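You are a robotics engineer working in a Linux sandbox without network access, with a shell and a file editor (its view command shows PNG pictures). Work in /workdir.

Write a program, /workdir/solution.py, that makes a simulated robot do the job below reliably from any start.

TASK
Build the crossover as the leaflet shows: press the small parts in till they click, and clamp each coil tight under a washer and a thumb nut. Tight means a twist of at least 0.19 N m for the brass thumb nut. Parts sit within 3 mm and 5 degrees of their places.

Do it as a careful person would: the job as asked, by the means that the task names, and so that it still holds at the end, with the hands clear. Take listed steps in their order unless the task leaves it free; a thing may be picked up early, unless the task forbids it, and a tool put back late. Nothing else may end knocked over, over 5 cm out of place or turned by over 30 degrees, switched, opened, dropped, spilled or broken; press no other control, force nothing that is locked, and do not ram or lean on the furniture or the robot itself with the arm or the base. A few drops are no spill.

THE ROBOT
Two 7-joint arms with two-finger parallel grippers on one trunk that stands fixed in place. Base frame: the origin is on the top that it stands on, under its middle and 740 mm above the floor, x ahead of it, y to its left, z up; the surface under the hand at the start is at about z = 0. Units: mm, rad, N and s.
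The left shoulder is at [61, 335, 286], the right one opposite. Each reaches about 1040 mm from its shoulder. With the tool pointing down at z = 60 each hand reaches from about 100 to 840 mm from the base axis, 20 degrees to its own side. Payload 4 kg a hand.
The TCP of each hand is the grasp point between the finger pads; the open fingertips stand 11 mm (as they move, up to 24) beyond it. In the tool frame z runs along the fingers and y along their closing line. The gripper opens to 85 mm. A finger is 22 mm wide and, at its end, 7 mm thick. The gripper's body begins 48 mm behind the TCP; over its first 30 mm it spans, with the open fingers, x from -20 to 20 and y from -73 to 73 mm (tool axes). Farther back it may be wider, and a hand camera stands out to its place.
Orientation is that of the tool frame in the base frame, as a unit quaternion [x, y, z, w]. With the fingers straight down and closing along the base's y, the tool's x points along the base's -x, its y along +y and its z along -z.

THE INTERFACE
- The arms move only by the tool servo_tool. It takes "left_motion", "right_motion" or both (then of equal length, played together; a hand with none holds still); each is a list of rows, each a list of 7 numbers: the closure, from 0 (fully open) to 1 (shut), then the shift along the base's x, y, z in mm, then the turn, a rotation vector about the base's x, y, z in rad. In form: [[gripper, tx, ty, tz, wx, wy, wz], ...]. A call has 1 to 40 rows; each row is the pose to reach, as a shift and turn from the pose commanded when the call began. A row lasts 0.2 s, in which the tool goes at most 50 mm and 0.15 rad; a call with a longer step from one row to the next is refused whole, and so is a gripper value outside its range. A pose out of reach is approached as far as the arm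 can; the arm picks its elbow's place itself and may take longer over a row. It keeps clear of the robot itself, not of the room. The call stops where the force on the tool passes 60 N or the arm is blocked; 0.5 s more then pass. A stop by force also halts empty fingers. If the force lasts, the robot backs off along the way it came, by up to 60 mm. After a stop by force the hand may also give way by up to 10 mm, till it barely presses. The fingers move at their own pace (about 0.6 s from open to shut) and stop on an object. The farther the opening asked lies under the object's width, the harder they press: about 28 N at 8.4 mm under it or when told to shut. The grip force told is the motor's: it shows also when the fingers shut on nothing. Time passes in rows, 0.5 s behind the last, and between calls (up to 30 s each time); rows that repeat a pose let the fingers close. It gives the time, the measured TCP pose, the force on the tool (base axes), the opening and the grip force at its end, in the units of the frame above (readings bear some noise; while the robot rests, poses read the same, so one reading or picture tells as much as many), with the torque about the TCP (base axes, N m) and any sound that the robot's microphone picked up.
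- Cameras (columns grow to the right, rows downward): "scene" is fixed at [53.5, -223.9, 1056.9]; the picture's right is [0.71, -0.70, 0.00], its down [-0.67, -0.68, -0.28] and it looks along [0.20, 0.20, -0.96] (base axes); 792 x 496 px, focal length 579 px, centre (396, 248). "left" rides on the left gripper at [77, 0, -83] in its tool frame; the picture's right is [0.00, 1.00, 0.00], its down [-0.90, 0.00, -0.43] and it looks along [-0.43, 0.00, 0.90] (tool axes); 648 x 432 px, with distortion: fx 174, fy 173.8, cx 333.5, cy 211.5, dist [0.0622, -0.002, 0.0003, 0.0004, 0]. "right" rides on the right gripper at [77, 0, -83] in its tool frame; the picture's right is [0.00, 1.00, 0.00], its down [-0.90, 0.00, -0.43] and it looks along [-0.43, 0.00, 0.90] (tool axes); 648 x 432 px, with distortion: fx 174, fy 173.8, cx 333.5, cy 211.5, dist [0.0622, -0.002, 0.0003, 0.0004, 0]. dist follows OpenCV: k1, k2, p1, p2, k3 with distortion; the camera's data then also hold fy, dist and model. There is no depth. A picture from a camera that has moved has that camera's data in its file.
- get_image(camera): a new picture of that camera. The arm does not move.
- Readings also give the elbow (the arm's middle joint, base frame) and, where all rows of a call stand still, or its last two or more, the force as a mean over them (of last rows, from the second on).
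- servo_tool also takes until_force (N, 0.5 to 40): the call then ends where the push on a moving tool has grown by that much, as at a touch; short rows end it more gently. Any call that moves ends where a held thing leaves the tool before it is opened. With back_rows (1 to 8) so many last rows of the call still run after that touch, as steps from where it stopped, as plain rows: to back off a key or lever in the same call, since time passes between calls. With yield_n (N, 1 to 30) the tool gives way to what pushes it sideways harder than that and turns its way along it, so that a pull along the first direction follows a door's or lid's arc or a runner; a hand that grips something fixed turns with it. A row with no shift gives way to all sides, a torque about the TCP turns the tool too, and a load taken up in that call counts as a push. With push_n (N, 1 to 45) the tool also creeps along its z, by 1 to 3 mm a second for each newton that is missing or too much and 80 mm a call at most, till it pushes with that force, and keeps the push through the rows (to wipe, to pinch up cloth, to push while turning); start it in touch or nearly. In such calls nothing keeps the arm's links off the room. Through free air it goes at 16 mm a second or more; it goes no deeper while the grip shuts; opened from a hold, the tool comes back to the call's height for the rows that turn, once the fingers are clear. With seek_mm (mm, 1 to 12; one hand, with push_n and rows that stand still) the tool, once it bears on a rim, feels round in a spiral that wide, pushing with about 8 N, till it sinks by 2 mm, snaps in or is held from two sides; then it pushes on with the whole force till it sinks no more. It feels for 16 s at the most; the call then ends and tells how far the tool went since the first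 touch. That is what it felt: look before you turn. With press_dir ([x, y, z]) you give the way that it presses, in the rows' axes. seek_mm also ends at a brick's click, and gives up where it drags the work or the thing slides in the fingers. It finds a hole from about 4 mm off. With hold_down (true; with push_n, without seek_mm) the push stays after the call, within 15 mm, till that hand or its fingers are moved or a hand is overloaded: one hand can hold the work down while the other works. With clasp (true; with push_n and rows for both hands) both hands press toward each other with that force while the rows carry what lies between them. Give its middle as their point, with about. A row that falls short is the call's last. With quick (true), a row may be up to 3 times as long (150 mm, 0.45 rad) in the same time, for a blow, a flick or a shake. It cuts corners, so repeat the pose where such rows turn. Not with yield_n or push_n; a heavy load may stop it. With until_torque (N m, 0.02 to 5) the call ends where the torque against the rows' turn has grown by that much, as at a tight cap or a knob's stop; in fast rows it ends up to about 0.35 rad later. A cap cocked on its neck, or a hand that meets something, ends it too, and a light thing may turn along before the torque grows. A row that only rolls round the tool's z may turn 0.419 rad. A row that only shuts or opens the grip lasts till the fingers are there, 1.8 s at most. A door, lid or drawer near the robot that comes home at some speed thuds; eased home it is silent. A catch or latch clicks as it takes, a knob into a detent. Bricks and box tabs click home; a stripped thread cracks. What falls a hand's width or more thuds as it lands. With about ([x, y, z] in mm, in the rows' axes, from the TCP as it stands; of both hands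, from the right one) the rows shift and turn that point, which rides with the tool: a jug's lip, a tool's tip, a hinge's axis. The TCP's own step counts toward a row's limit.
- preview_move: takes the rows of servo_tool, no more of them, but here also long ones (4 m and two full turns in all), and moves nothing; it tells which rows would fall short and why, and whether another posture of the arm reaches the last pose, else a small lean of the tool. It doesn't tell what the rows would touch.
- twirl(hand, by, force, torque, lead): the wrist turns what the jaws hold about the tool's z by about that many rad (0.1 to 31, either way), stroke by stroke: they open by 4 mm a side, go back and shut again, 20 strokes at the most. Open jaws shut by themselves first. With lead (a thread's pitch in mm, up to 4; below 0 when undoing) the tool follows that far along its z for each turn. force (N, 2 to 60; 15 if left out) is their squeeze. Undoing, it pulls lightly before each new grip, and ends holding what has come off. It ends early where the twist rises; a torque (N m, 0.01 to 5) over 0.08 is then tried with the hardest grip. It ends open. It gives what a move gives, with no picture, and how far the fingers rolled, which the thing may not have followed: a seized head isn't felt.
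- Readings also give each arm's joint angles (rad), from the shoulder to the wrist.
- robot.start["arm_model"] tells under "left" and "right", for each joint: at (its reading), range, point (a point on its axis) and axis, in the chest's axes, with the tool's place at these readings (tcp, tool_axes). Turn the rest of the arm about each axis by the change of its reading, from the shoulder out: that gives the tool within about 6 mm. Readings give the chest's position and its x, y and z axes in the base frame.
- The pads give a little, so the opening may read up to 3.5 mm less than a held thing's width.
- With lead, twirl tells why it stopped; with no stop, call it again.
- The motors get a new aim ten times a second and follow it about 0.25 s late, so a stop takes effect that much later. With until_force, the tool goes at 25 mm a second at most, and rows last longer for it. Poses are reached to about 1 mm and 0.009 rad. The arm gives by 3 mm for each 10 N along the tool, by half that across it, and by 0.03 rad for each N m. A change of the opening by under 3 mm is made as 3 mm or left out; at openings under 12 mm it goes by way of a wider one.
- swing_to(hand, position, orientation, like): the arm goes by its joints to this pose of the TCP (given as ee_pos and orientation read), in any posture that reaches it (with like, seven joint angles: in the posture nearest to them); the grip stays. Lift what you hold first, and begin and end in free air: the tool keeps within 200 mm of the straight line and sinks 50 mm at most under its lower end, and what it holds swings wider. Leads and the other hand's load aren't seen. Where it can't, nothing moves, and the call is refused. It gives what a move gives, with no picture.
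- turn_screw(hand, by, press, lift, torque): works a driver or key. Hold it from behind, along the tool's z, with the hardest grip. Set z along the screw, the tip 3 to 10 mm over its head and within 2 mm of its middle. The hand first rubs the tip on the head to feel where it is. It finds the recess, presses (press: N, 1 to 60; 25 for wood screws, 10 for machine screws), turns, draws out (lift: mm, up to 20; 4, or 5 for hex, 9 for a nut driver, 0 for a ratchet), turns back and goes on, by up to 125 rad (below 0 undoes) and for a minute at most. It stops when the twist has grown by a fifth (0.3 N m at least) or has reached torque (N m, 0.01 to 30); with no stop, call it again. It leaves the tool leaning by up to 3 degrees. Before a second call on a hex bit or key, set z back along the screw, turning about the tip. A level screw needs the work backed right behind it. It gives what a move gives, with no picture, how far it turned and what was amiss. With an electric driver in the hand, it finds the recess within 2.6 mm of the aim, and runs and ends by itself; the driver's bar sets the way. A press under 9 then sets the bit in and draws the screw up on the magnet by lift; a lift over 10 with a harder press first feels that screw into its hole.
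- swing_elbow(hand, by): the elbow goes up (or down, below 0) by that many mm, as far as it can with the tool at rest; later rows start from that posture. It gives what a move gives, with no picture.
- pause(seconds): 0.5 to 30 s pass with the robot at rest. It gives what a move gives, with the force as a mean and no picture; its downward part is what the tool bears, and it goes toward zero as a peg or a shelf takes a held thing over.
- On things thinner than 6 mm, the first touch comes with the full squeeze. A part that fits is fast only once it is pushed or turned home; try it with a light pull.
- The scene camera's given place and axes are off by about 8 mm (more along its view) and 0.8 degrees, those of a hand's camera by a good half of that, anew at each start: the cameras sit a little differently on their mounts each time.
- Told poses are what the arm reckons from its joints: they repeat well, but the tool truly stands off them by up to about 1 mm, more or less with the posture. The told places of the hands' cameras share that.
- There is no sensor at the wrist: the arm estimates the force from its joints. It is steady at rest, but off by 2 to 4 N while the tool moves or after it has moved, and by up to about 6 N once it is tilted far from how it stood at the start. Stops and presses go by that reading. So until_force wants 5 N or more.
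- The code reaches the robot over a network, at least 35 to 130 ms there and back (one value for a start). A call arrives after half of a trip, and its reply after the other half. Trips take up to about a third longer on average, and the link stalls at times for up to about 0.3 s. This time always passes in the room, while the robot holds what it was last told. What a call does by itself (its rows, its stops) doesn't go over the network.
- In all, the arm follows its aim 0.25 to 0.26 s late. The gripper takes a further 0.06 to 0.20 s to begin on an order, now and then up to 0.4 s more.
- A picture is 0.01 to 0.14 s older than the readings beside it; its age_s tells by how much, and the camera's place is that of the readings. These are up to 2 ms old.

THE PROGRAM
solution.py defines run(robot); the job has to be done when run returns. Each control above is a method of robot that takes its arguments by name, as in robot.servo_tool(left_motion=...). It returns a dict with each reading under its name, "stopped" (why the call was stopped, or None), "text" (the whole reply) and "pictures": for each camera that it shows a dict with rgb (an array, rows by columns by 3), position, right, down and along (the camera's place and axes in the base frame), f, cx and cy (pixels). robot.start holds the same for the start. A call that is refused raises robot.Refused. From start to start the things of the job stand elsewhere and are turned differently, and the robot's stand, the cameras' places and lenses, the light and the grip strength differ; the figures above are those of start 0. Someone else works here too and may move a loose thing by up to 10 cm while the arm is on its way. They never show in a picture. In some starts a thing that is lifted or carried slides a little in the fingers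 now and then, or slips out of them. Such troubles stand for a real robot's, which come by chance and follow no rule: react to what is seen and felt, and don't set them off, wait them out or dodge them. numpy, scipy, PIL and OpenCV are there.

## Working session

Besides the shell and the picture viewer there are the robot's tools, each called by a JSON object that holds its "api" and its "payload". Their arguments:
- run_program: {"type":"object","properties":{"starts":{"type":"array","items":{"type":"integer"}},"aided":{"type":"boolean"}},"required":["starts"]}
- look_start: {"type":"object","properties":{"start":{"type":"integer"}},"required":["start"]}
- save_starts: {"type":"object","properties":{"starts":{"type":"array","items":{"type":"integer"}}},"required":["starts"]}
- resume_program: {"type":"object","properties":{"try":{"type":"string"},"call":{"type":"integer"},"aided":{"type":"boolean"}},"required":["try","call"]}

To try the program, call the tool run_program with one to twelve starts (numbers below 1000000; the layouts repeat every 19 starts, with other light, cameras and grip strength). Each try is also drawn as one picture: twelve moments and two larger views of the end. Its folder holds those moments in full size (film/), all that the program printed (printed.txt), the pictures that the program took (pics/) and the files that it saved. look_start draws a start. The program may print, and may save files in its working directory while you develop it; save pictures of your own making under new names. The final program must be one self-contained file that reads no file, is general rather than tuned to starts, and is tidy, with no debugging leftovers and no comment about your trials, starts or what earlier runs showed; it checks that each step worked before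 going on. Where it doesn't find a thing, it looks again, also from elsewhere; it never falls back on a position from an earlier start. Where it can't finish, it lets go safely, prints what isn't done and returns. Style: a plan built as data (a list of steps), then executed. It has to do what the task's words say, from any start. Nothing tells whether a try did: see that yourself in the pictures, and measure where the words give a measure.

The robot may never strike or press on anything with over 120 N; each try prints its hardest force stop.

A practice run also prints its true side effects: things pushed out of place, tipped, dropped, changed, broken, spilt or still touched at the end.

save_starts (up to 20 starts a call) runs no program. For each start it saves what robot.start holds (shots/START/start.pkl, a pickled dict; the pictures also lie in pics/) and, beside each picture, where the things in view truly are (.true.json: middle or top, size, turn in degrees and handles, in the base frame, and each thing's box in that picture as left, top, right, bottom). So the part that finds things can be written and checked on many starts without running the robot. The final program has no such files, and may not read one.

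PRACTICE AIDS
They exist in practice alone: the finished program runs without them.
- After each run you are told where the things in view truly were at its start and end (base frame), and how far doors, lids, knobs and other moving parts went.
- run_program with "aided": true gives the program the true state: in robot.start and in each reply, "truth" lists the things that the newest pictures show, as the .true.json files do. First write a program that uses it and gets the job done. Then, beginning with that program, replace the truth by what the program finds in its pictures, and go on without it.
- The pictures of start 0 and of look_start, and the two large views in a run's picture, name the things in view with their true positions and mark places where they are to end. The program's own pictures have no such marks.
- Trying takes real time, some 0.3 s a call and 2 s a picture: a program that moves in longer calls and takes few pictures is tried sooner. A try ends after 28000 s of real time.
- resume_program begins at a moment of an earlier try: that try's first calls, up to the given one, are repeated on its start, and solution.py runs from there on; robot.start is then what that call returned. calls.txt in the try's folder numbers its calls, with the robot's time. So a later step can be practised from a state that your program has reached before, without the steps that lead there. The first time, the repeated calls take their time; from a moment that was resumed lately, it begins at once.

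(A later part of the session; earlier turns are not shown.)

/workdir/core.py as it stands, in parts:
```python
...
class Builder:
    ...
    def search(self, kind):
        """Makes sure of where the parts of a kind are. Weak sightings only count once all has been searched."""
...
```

```bash
cd /workdir && for r in 033_start70 033_start74 031_start56; do echo $r; grep -E '^   pick|TROUBLE|INSPECT|^-- ' runs/$r/trace.txt | grep -B3 'no safe' | cut -c1-140 | head -14; done; cat t74.py xdrop.py mkres.py xstate.py xres.py | head -120; python3 t74.py 041_start123 584 594 6
```

```text
033_start70
    INSPECT washer 5 0.24 awk [-108.  -48.   25.] [-1.  0. -0.] true[ 21.2  80.7 -13.9] tilt 0 1s
    INSPECT washer 5 0.68 awk [  47. -420.   52.] [-1.   0.   0.1] true[145.  432.2  27.5] tilt 0 1s
    INSPECT washer 5 0.17 awk [-97. -53.  25.] [ 1.  0. -0.] true[ 23.4  79.1 -13.9] tilt 0 1s
TROUBLE there is no safe way to take the washer
033_start74
    INSPECT yellow capacitor 5 0.07  [-536.   58.   19.] [-1.  0. -0.] true[ 40.8 674.   13.3] tilt 99 1s
    INSPECT yellow capacitor 5 0.00  [ -78. -185.   19.] [-1. -0. -0.] true[ 113.7 -110.2   20.5] tilt 99 1s
    INSPECT yellow capacitor 3 1.05  [  48. -281.   10.] [-0. -0. -1.] true[ 0.2 -0.   0. ] tilt 99 0s
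TROUBLE there is no safe way to take the yellow capacitor
    INSPECT yellow capacitor 4 0.66  [  48. -281.   10.] [0. 0. 1.] true[ 0.2 -0.5  0. ] tilt 99 0s
    INSPECT yellow capacitor 2 1.06  [  48. -281.   10.] [-0. -0.  1.] true[ 0.1 -0.   0. ] tilt 99 0s
TROUBLE there is no safe way to take the yellow capacitor
--
    INSPECT yellow capacitor 5 0.00  [ -79. -184.   19.] [-1. -0.  0.] true[ 115.3 -109.3   20.6] tilt 99 1s
    INSPECT yellow capacitor 4 0.71  [  48. -282.   10.] [ 0. -0.  1.] true[-0.  -0.3 -0. ] tilt 99 1s
    INSPECT yellow capacitor 5 0.00  [-549.   82.   19.] [-1.  0.  0.] true[ 378.1 -586.3   49.2] tilt 99 1s
TROUBLE there is no safe way to take the yellow capacitor
    INSPECT yellow capacitor 4 0.68  [  48. -281.   10.] [-0. -0.  1.] true[ 0.1 -0.3  0. ] tilt 99 0s
    INSPECT yellow capacitor 5 0.00  [-543.   86.   10.] [-0.  0.  1.] true[ 386.1 -577.6   42.5] tilt 99 1s
031_start56
   pick right at [ 560. -236.    8.] yaw/tilt [0.85 0.3 ] w 27 rank 4.6 rest [260. -20.]
   pick left at [260. -20.   8.] yaw/tilt [-1.57 -0.92] w 27 rank 4.0 rest None
-- 7 terminal plug t=670 view 51 call 342
TROUBLE there is no safe way to take the terminal plug
   pick right at [468. -73.  17.] yaw/tilt [ 1.56 -0.6 ] w 15 rank 4.3 rest None
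TROUBLE there is no safe way to take the terminal plug
--
   pick right at [383. -94.  26.] yaw/tilt [-1.59  0.  ] w 27 rank 5.0 rest None
   pick right at [383. -94.  26.] yaw/tilt [-1.59  0.  ] w 27 rank 4.9 rest None
   pick right at [383. -94.  26.] yaw/tilt [-1.59  0.  ] w 27 rank 4.9 rest None
TROUBLE there is no safe way to take the terminal plug
   pick right at [383. -95.  29.] yaw/tilt [ 0.  -0.3] w 15 rank -0.7 rest None
TROUBLE there is no safe way to take the terminal plug
   pick left at [464.  57.  28.] yaw/tilt [-1.58 -0.8 ] w 15 rank -1.1 rest None
from dev import *
L,vs=load(sys.argv[1]); lo,hi=int(sys.argv[2]),int(sys.argv[3]); ims=[]
for v in [v for v in vs if lo<=v.call<=hi][:int(sys.argv[4]) if len(sys.argv)>4 else 9]:
    im=cv2.rotate(bgr(v),cv2.ROTATE_180); cv2.putText(im,f'{v.call} {v.eye.round(0)}',(3,14),0,.45,(0,255,255),1); ims.append(im)
sheet(ims,3,'v/a.png'); print(L['leaflet'][:3,3],L['cal']['left'][1][:3,3])

# ---- stress: each part is let fall once over the board
_over2, _dropped, _do3 = Builder.over_seat, set(), Builder.do
def _over3(self, hand, step):
    if step not in _dropped:
        _dropped.add(step); rng = np.random.default_rng(int(abs(hand.board[0, 3] * 1000)) + PLAN.index(step))
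        for _ in range(20):
            at = apply(hand.board, (rng.uniform(-135, 135), rng.uniform(-90, 90), 0)); goals = seat_poses(step, hand.board, hand.held)
            goals = [np.r_[g[:2] + at[:2] - apply(hand.board, step.seat)[:2], g[2] - step.seat[2] + 82, g[3] + rng.uniform(-.8, .8), g[4] + rng.uniform(-.3, .1), rng.uniform(-.15, .15)] for g in goals]
            if self.travel(hand, goals, 5):
                _note('DROP', step.kind.name, apply(inverse(hand.board), (hand.tool @ hand.held)[:3, 3]).round())
                hand.set_opening(min(85, hand.opening + 20)); hand.set_opening(0)
    return _over2(self, hand, step)
Builder.over_seat = _over3
def _do4(self, step):
    try: _do3(self, step)
    except Failure as f: print('FAILED', step.kind.name, step.fitting, f); _note('FAILED', step.kind.name)
Builder.do = _do4
PLAN_ALL = PLAN
Builder.screw_on = Builder.slide_on
"""mkres.py RUN CALL [UNTIL]: writes xstate.py, the state of a run at its first picture from that call on"""
import pickle,sys,base64
L=pickle.load(open(f'runs/{sys.argv[1]}/log.pkl','rb')); call=int(sys.argv[2])
V=L['views']; i=next((i for i,v in enumerate(V) if v.get('call',0)>=call),len(V)-1); v=V[i]
d=dict(arm_model=L['start']['arm_model'],cal=L['cal'],bench=L['bench'],leaflet=L['leaflet'],parts=v['parts'],step=v['step'],call=call,until=int(sys.argv[3]) if len(sys.argv)>3 else 99,
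       part=v['part'] if v['call']==call else None,hand=v['hand'],held=v['held'],taken=V[i-1]['tool'][:3,3])
print('from view at call',v.get('call'),'step',v['step'],v['caller'],d['part'])
open('xstate.py','w').write(f"\nimport pickle,base64\nSTATE = pickle.loads(base64.b64decode({base64.b64encode(pickle.dumps(d))!r}))\n_N[0] = STATE['call']\n")

import pickle,base64
STATE = pickle.loads(base64.b64decode(b'gASVpRUAAAAAAAB9lCiMCWFybV9tb2RlbJR9lCiMBGxlZnSUfZQojAJhdJRdlChHP8BacI7eVLVHP9mL1mJ3xF1Hv+FTJhfBvaVHP/jUyYXwb2lHP8tSVGCqZMNHP/P2AXl8w6BHQAOFaB7NSqFljAVyYW5nZZRdlChdlChHwAhvRJEpiJBHQAhvRJEpiJBlXZQoR8ABl8b70nPWR0ABl8b70nPWZV2UKEfACG9EkSmIkEdACG9EkSmIkGVdlChHP6HfuTibUgBHQAQ+717IDHRlXZQoR8AIb0SRKYiQR0AIb0SRKYiQZV2UKEfAAFYZEUj9oEdAAFYZEUj9oGVdlChHwAhvRJEpiJBHQAhvRJEpiJBlZYwFcG9pbnSUXZQoXZQoR0BOAAAAAAAAR0B0oAAAAAAAR8BgCZmZmZmaZV2UKEdATlmZmZmZmkdAdPTMzMzMzUcAAAAAAAAAAGVdlChHQGHTMzMzMzNHQHSzMzMzMzNHQGg8zMzMzM1lXZQoR0BrgAAAAAAAR0BzvMzMzMzNR0B4UAAAAAAAZV2UKEdAdvTMzMzMzUdAZuMzMzMzM0dAdEgAAAAAAGVdlChHQHvAAAAAAABHQF2GZmZmZmZHQHIxmZmZmZplXZQoR0B7wzMzMzMzR0BdczMzMzMzR0Be5mZmZmZmZWWMBGF4aXOUXZQoXZQoRwAAAAAAAAAARwAAAAAAAAAAR7/wAAAAAAAAZV2UKEc/wFHrhR64Ukc/77zTWoWHlEcAAAAAAAAAAGVdlChHP9iqZML4N7VHv6lYEGJN0vJHP+18G9pRGc5lXZQoRz/ikC3gDRtxRz/pQ5WBBiTdR7/JoCdSVGCqZV2UKEc/5zC+De0ojUe/45mZmZmZmke/1DLKV6eGwmVdlChHP+SqZML4N7VHP+hul41P3ztHP019v0h/y5JlXZQoRz9iBbwBo24vR79G8AaNuLrHR7/wAAAAAAAAZWWMBnNsaWRlc5RdlCiJiYmJiYmJZYwDdGNwlF2UKEdAe8gAAAAAAEdAXWzMzMzMzUfAMmZmZmZmZmWMCXRvb2xfYXhlc5RdlChdlChHv/AAAAAAAABHP0OpKjBVMmFHv2IFvAGjbi9lXZQoRz9DqSowVTJhRz/wAAAAAAAAR79G8AaNuLrHZV2UKEc/YgW8AaNuL0e/RvAGjbi6x0e/8AAAAAAAAGVldYwFcmlnaHSUfZQoaAVdlChHv+jaews5GSZHP+XaufVZs9BHv/g5oXbdrO9HP/njslb/wRZHP+W7ROUMXrNHP/fwBo24usdHQALoJAt4A0dlaAddlChdlChHwAhvRJEpiJBHQAhvRJEpiJBlXZQoR8ABl8b70nPWR0ABl8b70nPWZV2UKEfACG9EkSmIkEdACG9EkSmIkGVdlChHP6HfuTibUgBHQAQ+717IDHRlXZQoR8AIb0SRKYiQR0AIb0SRKYiQZV2UKEfAAFYZEUj9oEdAAFYZEUj9oGVdlChHwAhvRJEpiJBHQAhvRJEpiJBlZWgQXZQoXZQoR0BOAAAAAAAAR8B0oAAAAAAAR8BgCZmZmZmaZV2UKEdATBmZmZmZmkfAdNzMzMzMzUcAAAAAAAAAAGVdlChHQGJQAAAAAABHwHr2ZmZmZmZHQGRmZmZmZmZlXZQoR0BtvMzMzMzNR8CARmZmZmZmR0B0pmZmZmZmZV2UKEdAd+ZmZmZmZkfAdyzMzMzMzUdAc/ZmZmZmZmVdlChHQHyWZmZmZmZHwHKGZmZmZmZHQHN7MzMzMzNlXZQoR0B8kAAAAAAAR8ByeAAAAAAAR0BiCZmZmZmaZWVoGV2UKF2UKEcAAAAAAAAAAEcAAAAAAAAAAEc/8AAAAAAAAGVdlChHP+ZtxdY4hllHP+bTWoWHk95HAAAAAAAAAABlXZQoR7/cznA6+36RRz/cTqSowVTKR7/o0ojOcDr7ZV2UKEe/4Gjbi6xxDUc/4qmTC+De00c/5CnHeaa1C2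VdlChHv+awIMSbpeNHv+ZysCDEm6ZHP7KIznA6+39lXZQoR7/mf8uSOinHRz/mwVTJhfBvRz9zQE6kqMFVZV2UKEc/W9pRGc4HX0e/dBIFvAGjbkc/8AAAAAAAAGVlaCJdlCiJiYmJiYmJZWgkXZQoR0B8izMzMzMzR8BybMzMzMzNR0ABmZmZmZmaZWgmXZQoXZQoR7/wAAAAAAAAR79aNuLrHEMtRz9b2lEZzgdfZV2UKEe/Wjbi6xxDLUc/8AAAAAAAAEc/dBIFvAGjbmVdlChHv1vaURnOB19HP3QSBbwBo25Hv/AAAAAAAABlZXV1jANjYWyUfZQojARsZWZ0lIwWbnVtcHkuX2NvcmUubXVsdGlhcnJheZSMDF9yZWNvbnN0cnVjdJSTlIwFbnVtcHmUjAduZGFycmF5lJOUSwCFlEMBYpSHlFKUKEsBSwRLBIaUaFKMBWR0eXBllJOUjAJmOJSJiIeUUpQoSwOMATyUTk5OSv////9K/////0sAdJRiiUOA6l7JdSwAaD9Br4dLDg/tv2Y6ukoezdq/tXcVbeUtU0DVnmv+9v/vP87Rd0ANi2U/Y20rNGYxVT/2QH/LD0UDQJRcB460OhO/cR/hpCbN2r+KUkRGFg/tP18O/5ipWlPAAAAAAAAAAAAAAAAAAAAAAAAAAAAAAAAAAAAAAAAA8D+UdJRiaFFoVEsAhZRoVoeUUpQoSwFLBEsEhpRoXolDgJdUpeIGSWC/R/Yo2/v/7z8AAAAAAAAAAI9NxWZqQnVAR/Yo2/v/77+XVKXiBklgvwAAAAAAAAAABp9whK91M0AAAAAAAAAAAAAAAAAAAAAAAAAAAAAA8D8LKSDGQT6+PwAAAAAAAAAAAAAAAAAAAAAAAAAAAAAAAAAAAAAAAPA/lHSUYoaUjAVyaWdodJRoUWhUSwCFlGhWh5RSlChLAUsESwSGlGheiUOAc1WV3nXCkb8q4fpqWOfsv9vClbszcdu/HAiQxo6DU0BluzYbk/7vP0wNnmO9DYq/eOe5EbDwi7+/qeqqLyUGQHkZKQRvIXw/IO+dOdtz27/YEMOI3efsP4Td+SNYjVTAAAAAAAAAAAAAAAAAAAAAAAAAAAAAAAAAAAAAAAAA8D+UdJRiaFFoVEsAhZRoVoeUUpQoSwFLBEsEhpRoXolDgPjRuDEh0Iq/jC8KQkz/7z8AAAAAAAAAAE/x+pZ8NnVAjC8KQkz/77/40bgxIdCKvwAAAAAAAAAAoGBtp2R1M0AAAAAAAAAAAAAAAAAAAAAAAAAAAAAA8D+PDkEYo/vxvwAAAAAAAAAAAAAAAAAAAAAAAAAAAAAAAAAAAAAAAPA/lHSUYoaUdYwFYmVuY2iUfZQoaE5oUWhUSwCFlGhWh5RSlChLAUsDhZRoW4wCZjSUiYiHlFKUKEsDaF9OTk5K/////0r/////SwB0lGKJQwxzNStDAAAkQyNGFEOUdJRiaGpoUWhUSwCFlGhWh5RSlChLAUsDhZRogIlDDB3HEUMAAAhDt23rQpR0lGJ1jAdsZWFmbGV0lGhRaFRLAIWUaFaHlFKUKEsBSwRLBIaUaF6JQ4BCAxdKMGHDv8OSeSKQoe8/AAAAAAAAAACa8Zm+OcaBQMOSeSKQoe+/QQMXSjBhw78AAAAAAAAAAA4eS5arq1lAAAAAAAAAAAAAAAAAAAAAAAAAAAAAAPA/CykgxkE+vj8AAAAAAAAAAAAAAAAAAAAAAAAAAAAAAAAAAAAAAADwP5R0lGKMBXBhcnRzlF2UKIwOYmx1ZSBjYXBhY2l0b3KUaFFoVEsAhZRoVoeUUpQoSwFLBEsEhpRoXolDgPjRuDEh0Iq/jC8KQkz/7z8AAAAAAAAAAJ5dPcWGZnNAjC8KQkz/77/40bgxIdCKvwAAAAAAAAAAmZ7BH5fWM0AAAAAAAAAAAAAAAAAAAAAAAAAAAAAA8D8X73vOReA2QAAAAAAAAAAAAAAAAAAAAAAAAAAAAAAAAAAAAAAAAPA/lHSUYowGMy4zIHVGlIeUjBB5ZWxsb3cgY2FwYWNpdG9ylGhRaFRLAIWUaFaHlFKUKEsBSwRLBIaUaF6JQ4CXVKXiBklgv0f2KNv7/+8/AAAAAAAAAABVQ+hNagJ2QEf2KNv7/++/l1Sl4gZJYL8AAAAAAAAAAAah2yGUbzNAAAAAAAAAAAAAAAAAAAAAAAAAAAAAAPA/KSDGQT4eOkAAAAAAAAAAAAAAAAAAAAAAAAAAAAAAAAAAAAAAAADwP5R0lGKMBjYuOCB1RpSHlIwNcmVkIGNhcGFjaXRvcpRoUWhUSwCFlGhWh5RSlChLAUsESwSGlGheiUOAl1Sl4gZJYL9H9ijb+//vPwAAAAAAAAAAdfGY7mnieEBH9ijb+//vv5dUpeIGSW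C/AAAAAAAAAABd0/UnK1gzQAAAAAAAAAAAAAAAAAAAAAAAAAAAAADwPykgxkE+Hj1AAAAAAAAAAAAAAAAAAAAAAAAAAAAAAAAAAAAAAAAA8D+UdJRijAUxNSB1RpSHlIwIcmVzaXN0b3KUaFFoVEsAhZRoVoeUUpQoSwFLBEsEhpRoXolDgJdUpeIGSWC/R/Yo2/v/7z8AAAAAAAAAAEqJW/v19HNAR/Yo2/v/77+XVKXiBklgvwAAAAAAAAAAzvA2RRXgWEAAAAAAAAAAAAAAAAAAAAAAAAAAAAAA8D8pIMZBPp47QAAAAAAAAAAAAAAAAAAAAAAAAAAAAAAAAAAAAAAAAPA/lHSUYowCUjGUh5RormhRaFRLAIWUaFaHlFKUKEsBSwRLBIaUaF6JQ4BEw3pFfJXrPzTw2Pmb5IG85Q85yZ844D8evWgetFFlQOUPOcmfOOA/xQM6zkRtjjxEw3pFfJXrv85Jp5GMzFhA1Ip56rRcsTgAAAAAAADwPwdcFDMmppE8AAAAAAAAGkAAAAAAAAAAAAAAAAAAAAAAAAAAAAAAAAAAAAAAAADwP5R0lGJOh5SMBGZ1c2WUaFFoVEsAhZRoVoeUUpQoSwFLBEsEhpRoXolDgLjD97OQy+Q/j0bX229S6L8AAAAAAAAAAGjEfPcbBm1AkEbX229S6D+2w/ezkMvkPwAAAAAAAAAADRbhHbaUMEAAAAAAAAAAAAAAAAAAAAAAAAAAAAAA8D8AAAAAAAAYQAAAAAAAAAAAAAAAAAAAAAAAAAAAAAAAAAAAAAAAAPA/lHSUYk6HlIwNdGVybWluYWwgcGx1Z5RoUWhUSwCFlGhWh5RSlChLAUsESwSGlGheiUOA3/EtIOGi6b9AYiq+GiCFPK7vfJbNJuO/Rje97u+nXECu73yWzSbjv7gmjUZGR4y83fEtIOGi6T/KzLcce8b4v7J0fdeLeQo5////////7z8GXBQzJqaRPAEAAAAAAB5AAAAAAAAAAAAAAAAAAAAAAAAAAAAAAAAAAAAAAAAA8D+UdJRiToeUaMZoUWhUSwCFlGhWh5RSlChLAUsESwSGlGheiUOAKcvjBcHnzL9uNeU7cDGRPErJh09jLO+/VMpwIItOb0BKyYdPYyzvv2gQkYtm4m+8JsvjBcHnzD/jFGdypqR2wLLYT6ESTf44AAAAAAAA8D8HXBQzJqaRPAEAAAAAAB5AAAAAAAAAAAAAAAAAAAAAAAAAAAAAAAAAAAAAAAAA8D+UdJRiToeUjApsYXJnZSBjb2lslGhRaFRLAIWUaFaHlFKUKEsBSwRLBIaUaF6JQ4CXVKXiBklgv0f2KNv7/+8/AAAAAAAAAADFSdECOFxXQEf2KNv7/++/l1Sl4gZJYL8AAAAAAAAAALx0tSSsG1BAAAAAAAAAAAAAAAAAAAAAAAAAAAAAAPA/AAAAAAAAKkAAAAAAAAAAAAAAAAAAAAAAAAAAAAAAAAAAAAAAAADwP5R0lGJOh5SMCnNtYWxsIGNvaWyUaFFoVEsAhZRoVoeUUpQoSwFLBEsEhpRoXolDgJdUpeIGSWC/R/Yo2/v/7z8AAAAAAAAAANSRAyxAQ29AR/Yo2/v/77+XVKXiBklgvwAAAAAAAAAAS2yMlibwdEAAAAAAAAAAAAAAAAAAAAAAAAAAAAAA8D8AAAAAAAAkQAAAAAAAAAAAAAAAAAAAAAAAAAAAAAAAAAAAAAAAAPA/lHSUYk6HlIwGd2FzaGVylGhRaFRLAIWUaFaHlFKUKEsBSwRLBIaUaF6JQ4CXVKXiBklgv0f2KNv7/+8/AAAAAAAAAADmcBAdf1VoQEf2KNv7/++/l1Sl4gZJYL8AAAAAAAAAAKmpQk5kI0NAAAAAAAAAAAAAAAAAAAAAAAAAAAAAAPA/AAAAAAAAEEAAAAAAAAAAAAAAAAAAAAAAAAAAAAAAAAAAAAAAAADwP5R0lGJOh5Ro5WhRaFRLAIWUaFaHlFKUKEsBSwRLBIaUaF6JQ4CXVKXiBklgv0f2KNv7/+8/AAAAAAAAAABS0TAQ/NBrQEf2KNv7/++/l1Sl4gZJYL8AAAAAAAAAADhkrkqpe2VAAAAAAAAAAAAAAAAAAAAAAAAAAAAAAPA/AAAAAAAAEEAAAAAAAAAAAAAAAAAAAAAAAAAAAAAAAAAAAAAAAADwP5R0lGJOh5SMCXRodW1iIG51dJRoUWhUSwCFlGhWh5RSlChLAUsESwSGlGheiUOAl1Sl4gZJYL9H9ijb+//vPwAAAAAAAAAAD8R3fD/UZEBH9ijb+//vv5dUpeIGSWC/AAAAAAAAAAC5q7H1pFRoQAAAAAAAAAAAAAAAAAAAAAAAAAAAAADwPwAAAAAAAB5AAAAAAAAAAAAAAAAAAAAAAAAAAAAAAA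AAAAAAAAAA8D+UdJRiToeUaPRoUWhUSwCFlGhWh5RSlChLAUsESwSGlGheiUOAl1Sl4gZJYL9H9ijb+//vPwAAAAAAAAAALMLxY0oNdEBH9ijb+//vv5dUpeIGSWC/AAAAAAAAAACVMdi0+kd5QAAAAAAAAAAAAAAAAAAAAAAAAAAAAADwPwAAAAAAAB5AAAAAAAAAAAAAAAAAAAAAAAAAAAAAAAAAAAAAAAAA8D+UdJRiToeUZYwEc3RlcJRLBIwEY2FsbJRL5YwFdW50aWyUSwWMBHBhcnSUaK6MBGhhbmSUaGqMBGhlbGSUaFFoVEsAhZRoVoeUUpQoSwFLBEsEhpRoXolDgF8mnwpzd348miwI/2tq6T+M3Cqwe3Hjv0LtZgVHxxnAAAAAAAAA8D949BcskwRgvABzhFy4kZk8AAAAAAAAIL3k34nhwtVzPI3cKrB7ceO/miwI/2tq6b8rWLsvPbsyQAAAAAAAAAAAAAAAAAAAAAAAAAAAAAAAAAAAAAAAAPA/lHSUYowFdGFrZW6UaFFoVEsAhZRoVoeUUpQoSwFLA4WUaF6JQxhmZmZmZuZlQAAAAAAAgFZAMzMzMzOzTUCUdJRidS4='))
_N[0] = STATE['call']

def resume_builder(robot, log):
    robot.start.setdefault('arm_model', log['arm_model'])
    b = Builder(robot)
    for h in b.rig.hands: (h.mount, h.board), h.bench = log['cal'][h.name], log['bench'][h.name]
    b.world = World(b.rig.hands[0].board); b.planner = Planner(b.rig, b.world)
    for h in b.rig.hands: b.choose_berth(h)
    b.world.leaflet, b.world.leaflet_half = log['leaflet'], LEAFLET_HALF + 6
    kinds = {s.kind.name: s.kind for s in PLAN}
    for name, place, fitting in log['parts']:
        p = Part(kinds[name], place); p.fitting = fitting; b.world.parts.append(p)
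    if log['part']:
        h = next(h for h in b.rig.hands if h.name == log['hand']); h.held = log['held']; h.closure = 1.0
        h.part = min(b.world.loose(kinds[log['part']]), key=lambda p: np.linalg.norm(p.middle - log['taken'])); h.origin = h.part.place
    STEP[0] = log['step']
    return b
def _run(robot):
    b = resume_builder(robot, STATE)
    first = STATE['step']; hand = next((h for h in b.rig.hands if h.part), None)
    if hand:
        step, part = PLAN[first], hand.part
        try:
            getattr(b, step.action)(hand, step); part.place, part.fitting, part.doubted = hand.board @ frame(step.seat), step.fitting, False; first += 1
        except Trouble as t: print('Trouble', t)
    try:
        for step in PLAN[first:STATE['until']]: b.do(step)
    except Failure as t: print('Stopped', t)
    b.stand_clear()
[594.45  46.9   -0.06] [339.89  70.21  -0.06]
```

View /workdir/v/a.png

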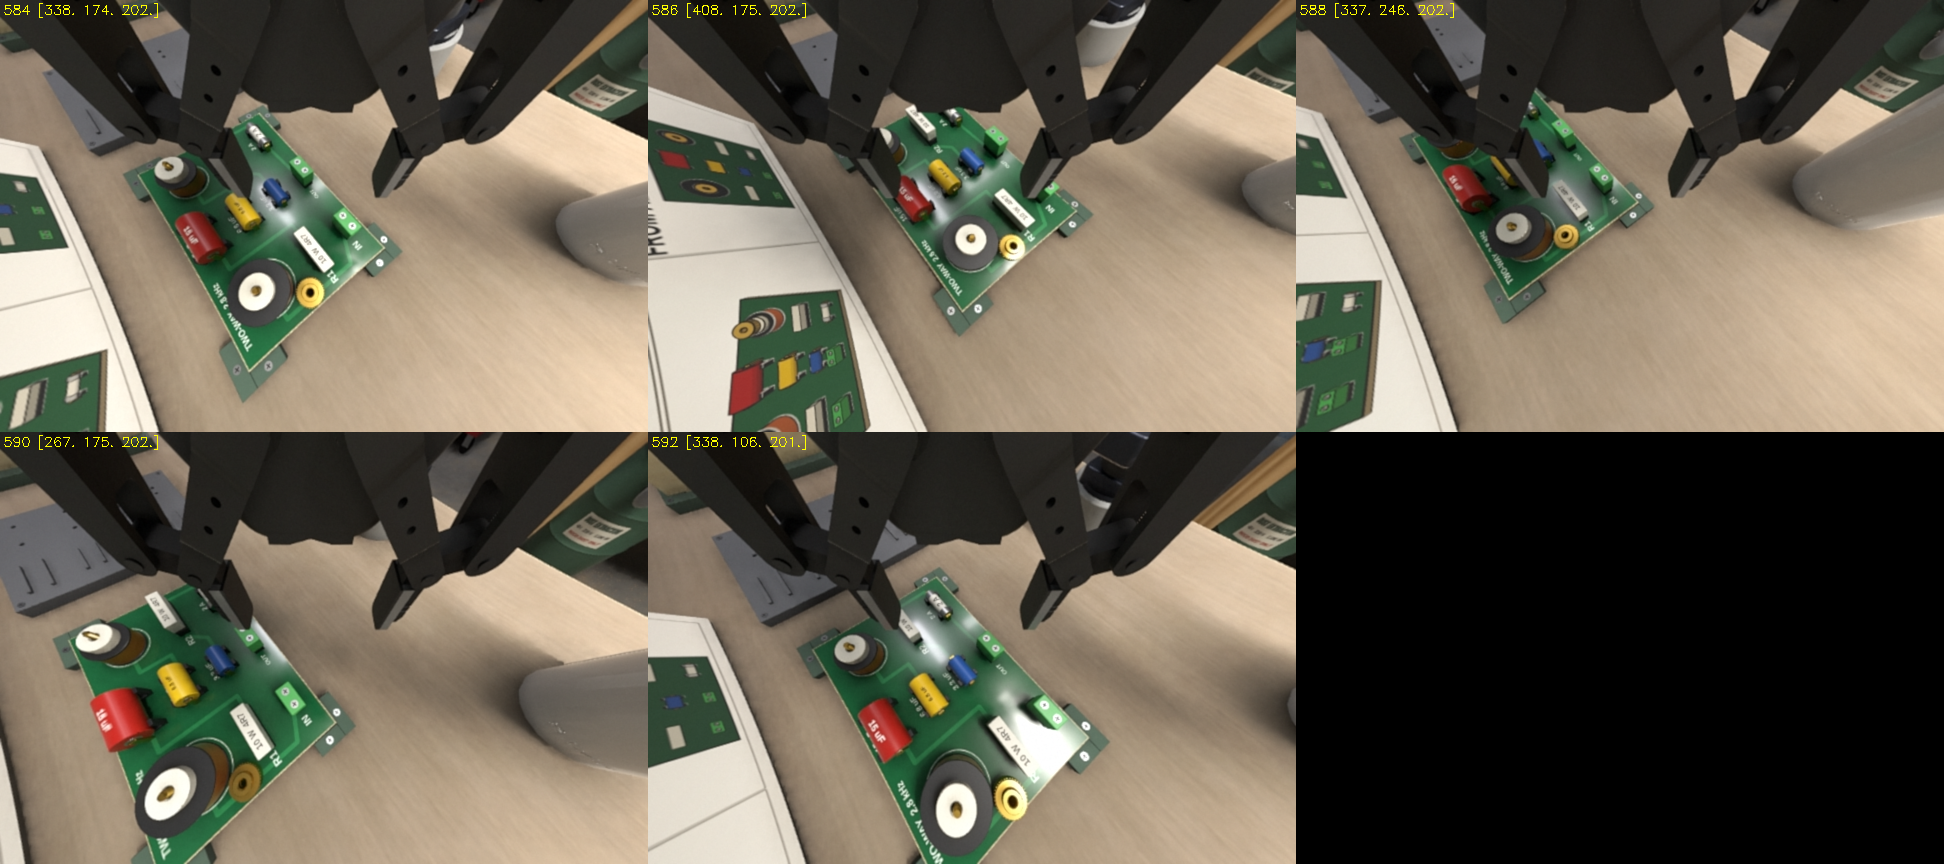

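```bash
cd /workdir && python3 - <<'E'
import glob,re
for f in sorted(glob.glob('runs/*/trace.txt')):
    L=[l.rstrip() for l in open(f) if re.match(r'   pick|TROUBLE|-- ',l)]
    for a,b in zip(L,L[1:]+['END']):
        m=re.search(r'gap (-?[\d.]+) rank (-?[\d.]+)',a)
        if m and float(m[1])<2: print(f[5:17],a[8:110],'=>',b[:50])
E
```

```text
033_start71/ right at [357.  31.  16.] yaw/tilt [-0.01  0.  ] w 28 gap 1.2 rank 1.2 rest [221.  -1.] =>    pick right at [221.  -1.   4.] yaw/tilt [-1.24 
033_start71/ right at [325.  90.  16.] yaw/tilt [-4.23  0.  ] w 28 gap 1.2 rank 1.2 rest [260.  80.] =>    pick left at [260.  80.   4.] yaw/tilt [-2.43  
033_start71/ right at [392. 226.  20.] yaw/tilt [-3.53  0.6 ] w 26 gap -1.6 rank -7.5 rest [221.  -1.] => TROUBLE the fingers met something on the way down 
033_start71/ left at [392. 226.  20.] yaw/tilt [-3.6  0.6] w 26 gap -1.2 rank -7.2 rest [221.  -1.] => TROUBLE the fingers met something on the way down 
033_start71/ right at [392. 226.  20.] yaw/tilt [-3.63  0.75] w 26 gap -1.6 rank -7.6 rest [221.  -1.] => TROUBLE the fingers met something on the way down 
033_start71/ left at [392. 226.  20.] yaw/tilt [-3.59  0.75] w 26 gap -1.6 rank -7.7 rest [221.  -1.] => TROUBLE the fingers met something on the way down 
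033_start71/ right at [392. 226.  20.] yaw/tilt [-0.02  0.6 ] w 26 gap -1.9 rank -7.6 rest [221.  -1.] => TROUBLE the fingers met something on the way down 
033_start71/ right at [392. 226.  20.] yaw/tilt [-3.45  0.6 ] w 26 gap -1.6 rank -7.5 rest [221.  -1.] => TROUBLE the fingers met something on the way down 
033_start71/ left at [392. 226.  19.] yaw/tilt [-4.6  -0.92] w 26 gap -0.4 rank -7.4 rest [221.  -1.] => TROUBLE the fingers didn't get the thumb nut squar
033_start71/ right at [391. 221.  20.] yaw/tilt [-3.07 -0.92] w 26 gap -1.3 rank -8.0 rest [221.  -1.] => TROUBLE the fingers met something on the way down 
033_start71/ right at [390. 221.  20.] yaw/tilt [-2.92 -0.92] w 26 gap -1.3 rank -10.3 rest [221.  -1.] => TROUBLE the fingers met something on the way down 
033_start71/ right at [390. 221.  20.] yaw/tilt [-3.66  0.75] w 26 gap -1.7 rank -9.0 rest [221.  -1.] => TROUBLE the fingers met something on the way down 
033_start71/ left at [390. 221.  20.] yaw/tilt [-3.44  0.6 ] w 26 gap -2.0 rank -8.7 rest [221.  -1.] => TROUBLE the fingers met something on the way down 
033_start72/ right at [351. 133.  26.] yaw/tilt [0.83 0.6 ] w 26 gap 1.9 rank -5.8 rest [221. 111.] => TROUBLE the fingers didn't get the terminal plug s
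033_start72/ right at [350. 135.  26.] yaw/tilt [0.79 0.6 ] w 26 gap 1.9 rank -7.3 rest [221. 111.] => TROUBLE the fingers didn't get the terminal plug s
033_start72/ right at [349. 137.  26.] yaw/tilt [0.72 0.6 ] w 26 gap 1.9 rank -8.8 rest [221. 111.] => TROUBLE the fingers didn't get the terminal plug s
033_start72/ right at [421. 106.  16.] yaw/tilt [ 1.37 -0.3 ] w 28 gap 1.0 rank -1.3 rest [220.  -9.] =>    pick right at [221.  -9.   4.] yaw/tilt [-4.59 
033_start73/ left at [317.   9.  33.] yaw/tilt [-1.8  0.6] w 42 gap 1.8 rank -0.4 rest [170.  10.] =>    pick left at [171.  10.  10.] yaw/tilt [0.12 0.
033_start73/ left at [384. -74.  16.] yaw/tilt [-1.72  0.  ] w 28 gap 1.8 rank 1.8 rest [210. -30.] =>    pick right at [210. -31.   4.] yaw/tilt [-3.95 
033_start73/ left at [ 303. -108.   16.] yaw/tilt [0.22 0.75] w 28 gap 1.4 rank -1.4 rest [210. -70.] =>    pick right at [209. -69.   4.] yaw/tilt [0.7 0.
033_start75/ left at [333.  59.  16.] yaw/tilt [-2.07  0.  ] w 28 gap 1.8 rank 1.8 rest [260. -20.] =>    pick left at [260. -21.   4.] yaw/tilt [-3.25  
034_start82/ left at [ 294. -348.    8.] yaw/tilt [-2.48  0.75] w 27 gap 1.8 rank -2.9 rest [ 220. -340.] =>    pick right at [ 220. -340.    8.] yaw/tilt [-2.
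034_start85/ left at [503. -69.   6.] yaw/tilt [-3.16 -1.04] w 38 gap 0.5 rank -4.4 rest [170. -10.] =>    pick right at [470. -74.   6.] yaw/tilt [-4.56 
040_start106 left at [ 81. -21.   8.] yaw/tilt [ 0.53 -1.04] w 27 gap 1.9 rank 0.8 rest [ 90. -10.] =>    pick left at [ 91. -10.   7.] yaw/tilt [ 0.51 -
041_start113 right at [ 537. -217.    8.] yaw/tilt [-2.58 -0.8 ] w 30 gap -0.1 rank -5.1 rest [220.  20.] => TROUBLE the blue capacitor slipped out of the fing
041_start113 right at [ 546. -219.    8.] yaw/tilt [-1.18 -0.92] w 30 gap -0.0 rank -2.9 rest [220.  20.] =>    pick right at [ 546. -219.    8.] yaw/tilt [-1.
041_start113 right at [ 546. -219.    8.] yaw/tilt [-1.16 -0.92] w 30 gap -0.8 rank -5.1 rest [220.  20.] =>    pick right at [220.  20.   8.] yaw/tilt [-3.14 
041_start123 right at [341. 177.  20.] yaw/tilt [-3.28  0.6 ] w 26 gap -1.2 rank -7.4 rest [210.  30.] => TROUBLE the fingers met something on the way down 
041_start123 left at [341. 177.  20.] yaw/tilt [-3.46  0.6 ] w 26 gap -1.3 rank -6.5 rest [210.  30.] => TROUBLE the fingers met something on the way down 
041_start123 right at [341. 177.  20.] yaw/tilt [0.02 0.6 ] w 26 gap -1.2 rank -7.3 rest [210.  30.] => TROUBLE the fingers didn't get the thumb nut squar
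041_start123 left at [345. 180.  20.] yaw/tilt [-1.49  0.75] w 26 gap 0.9 rank -4.9 rest [210.  30.] => TROUBLE the fingers didn't get the thumb nut squar
```

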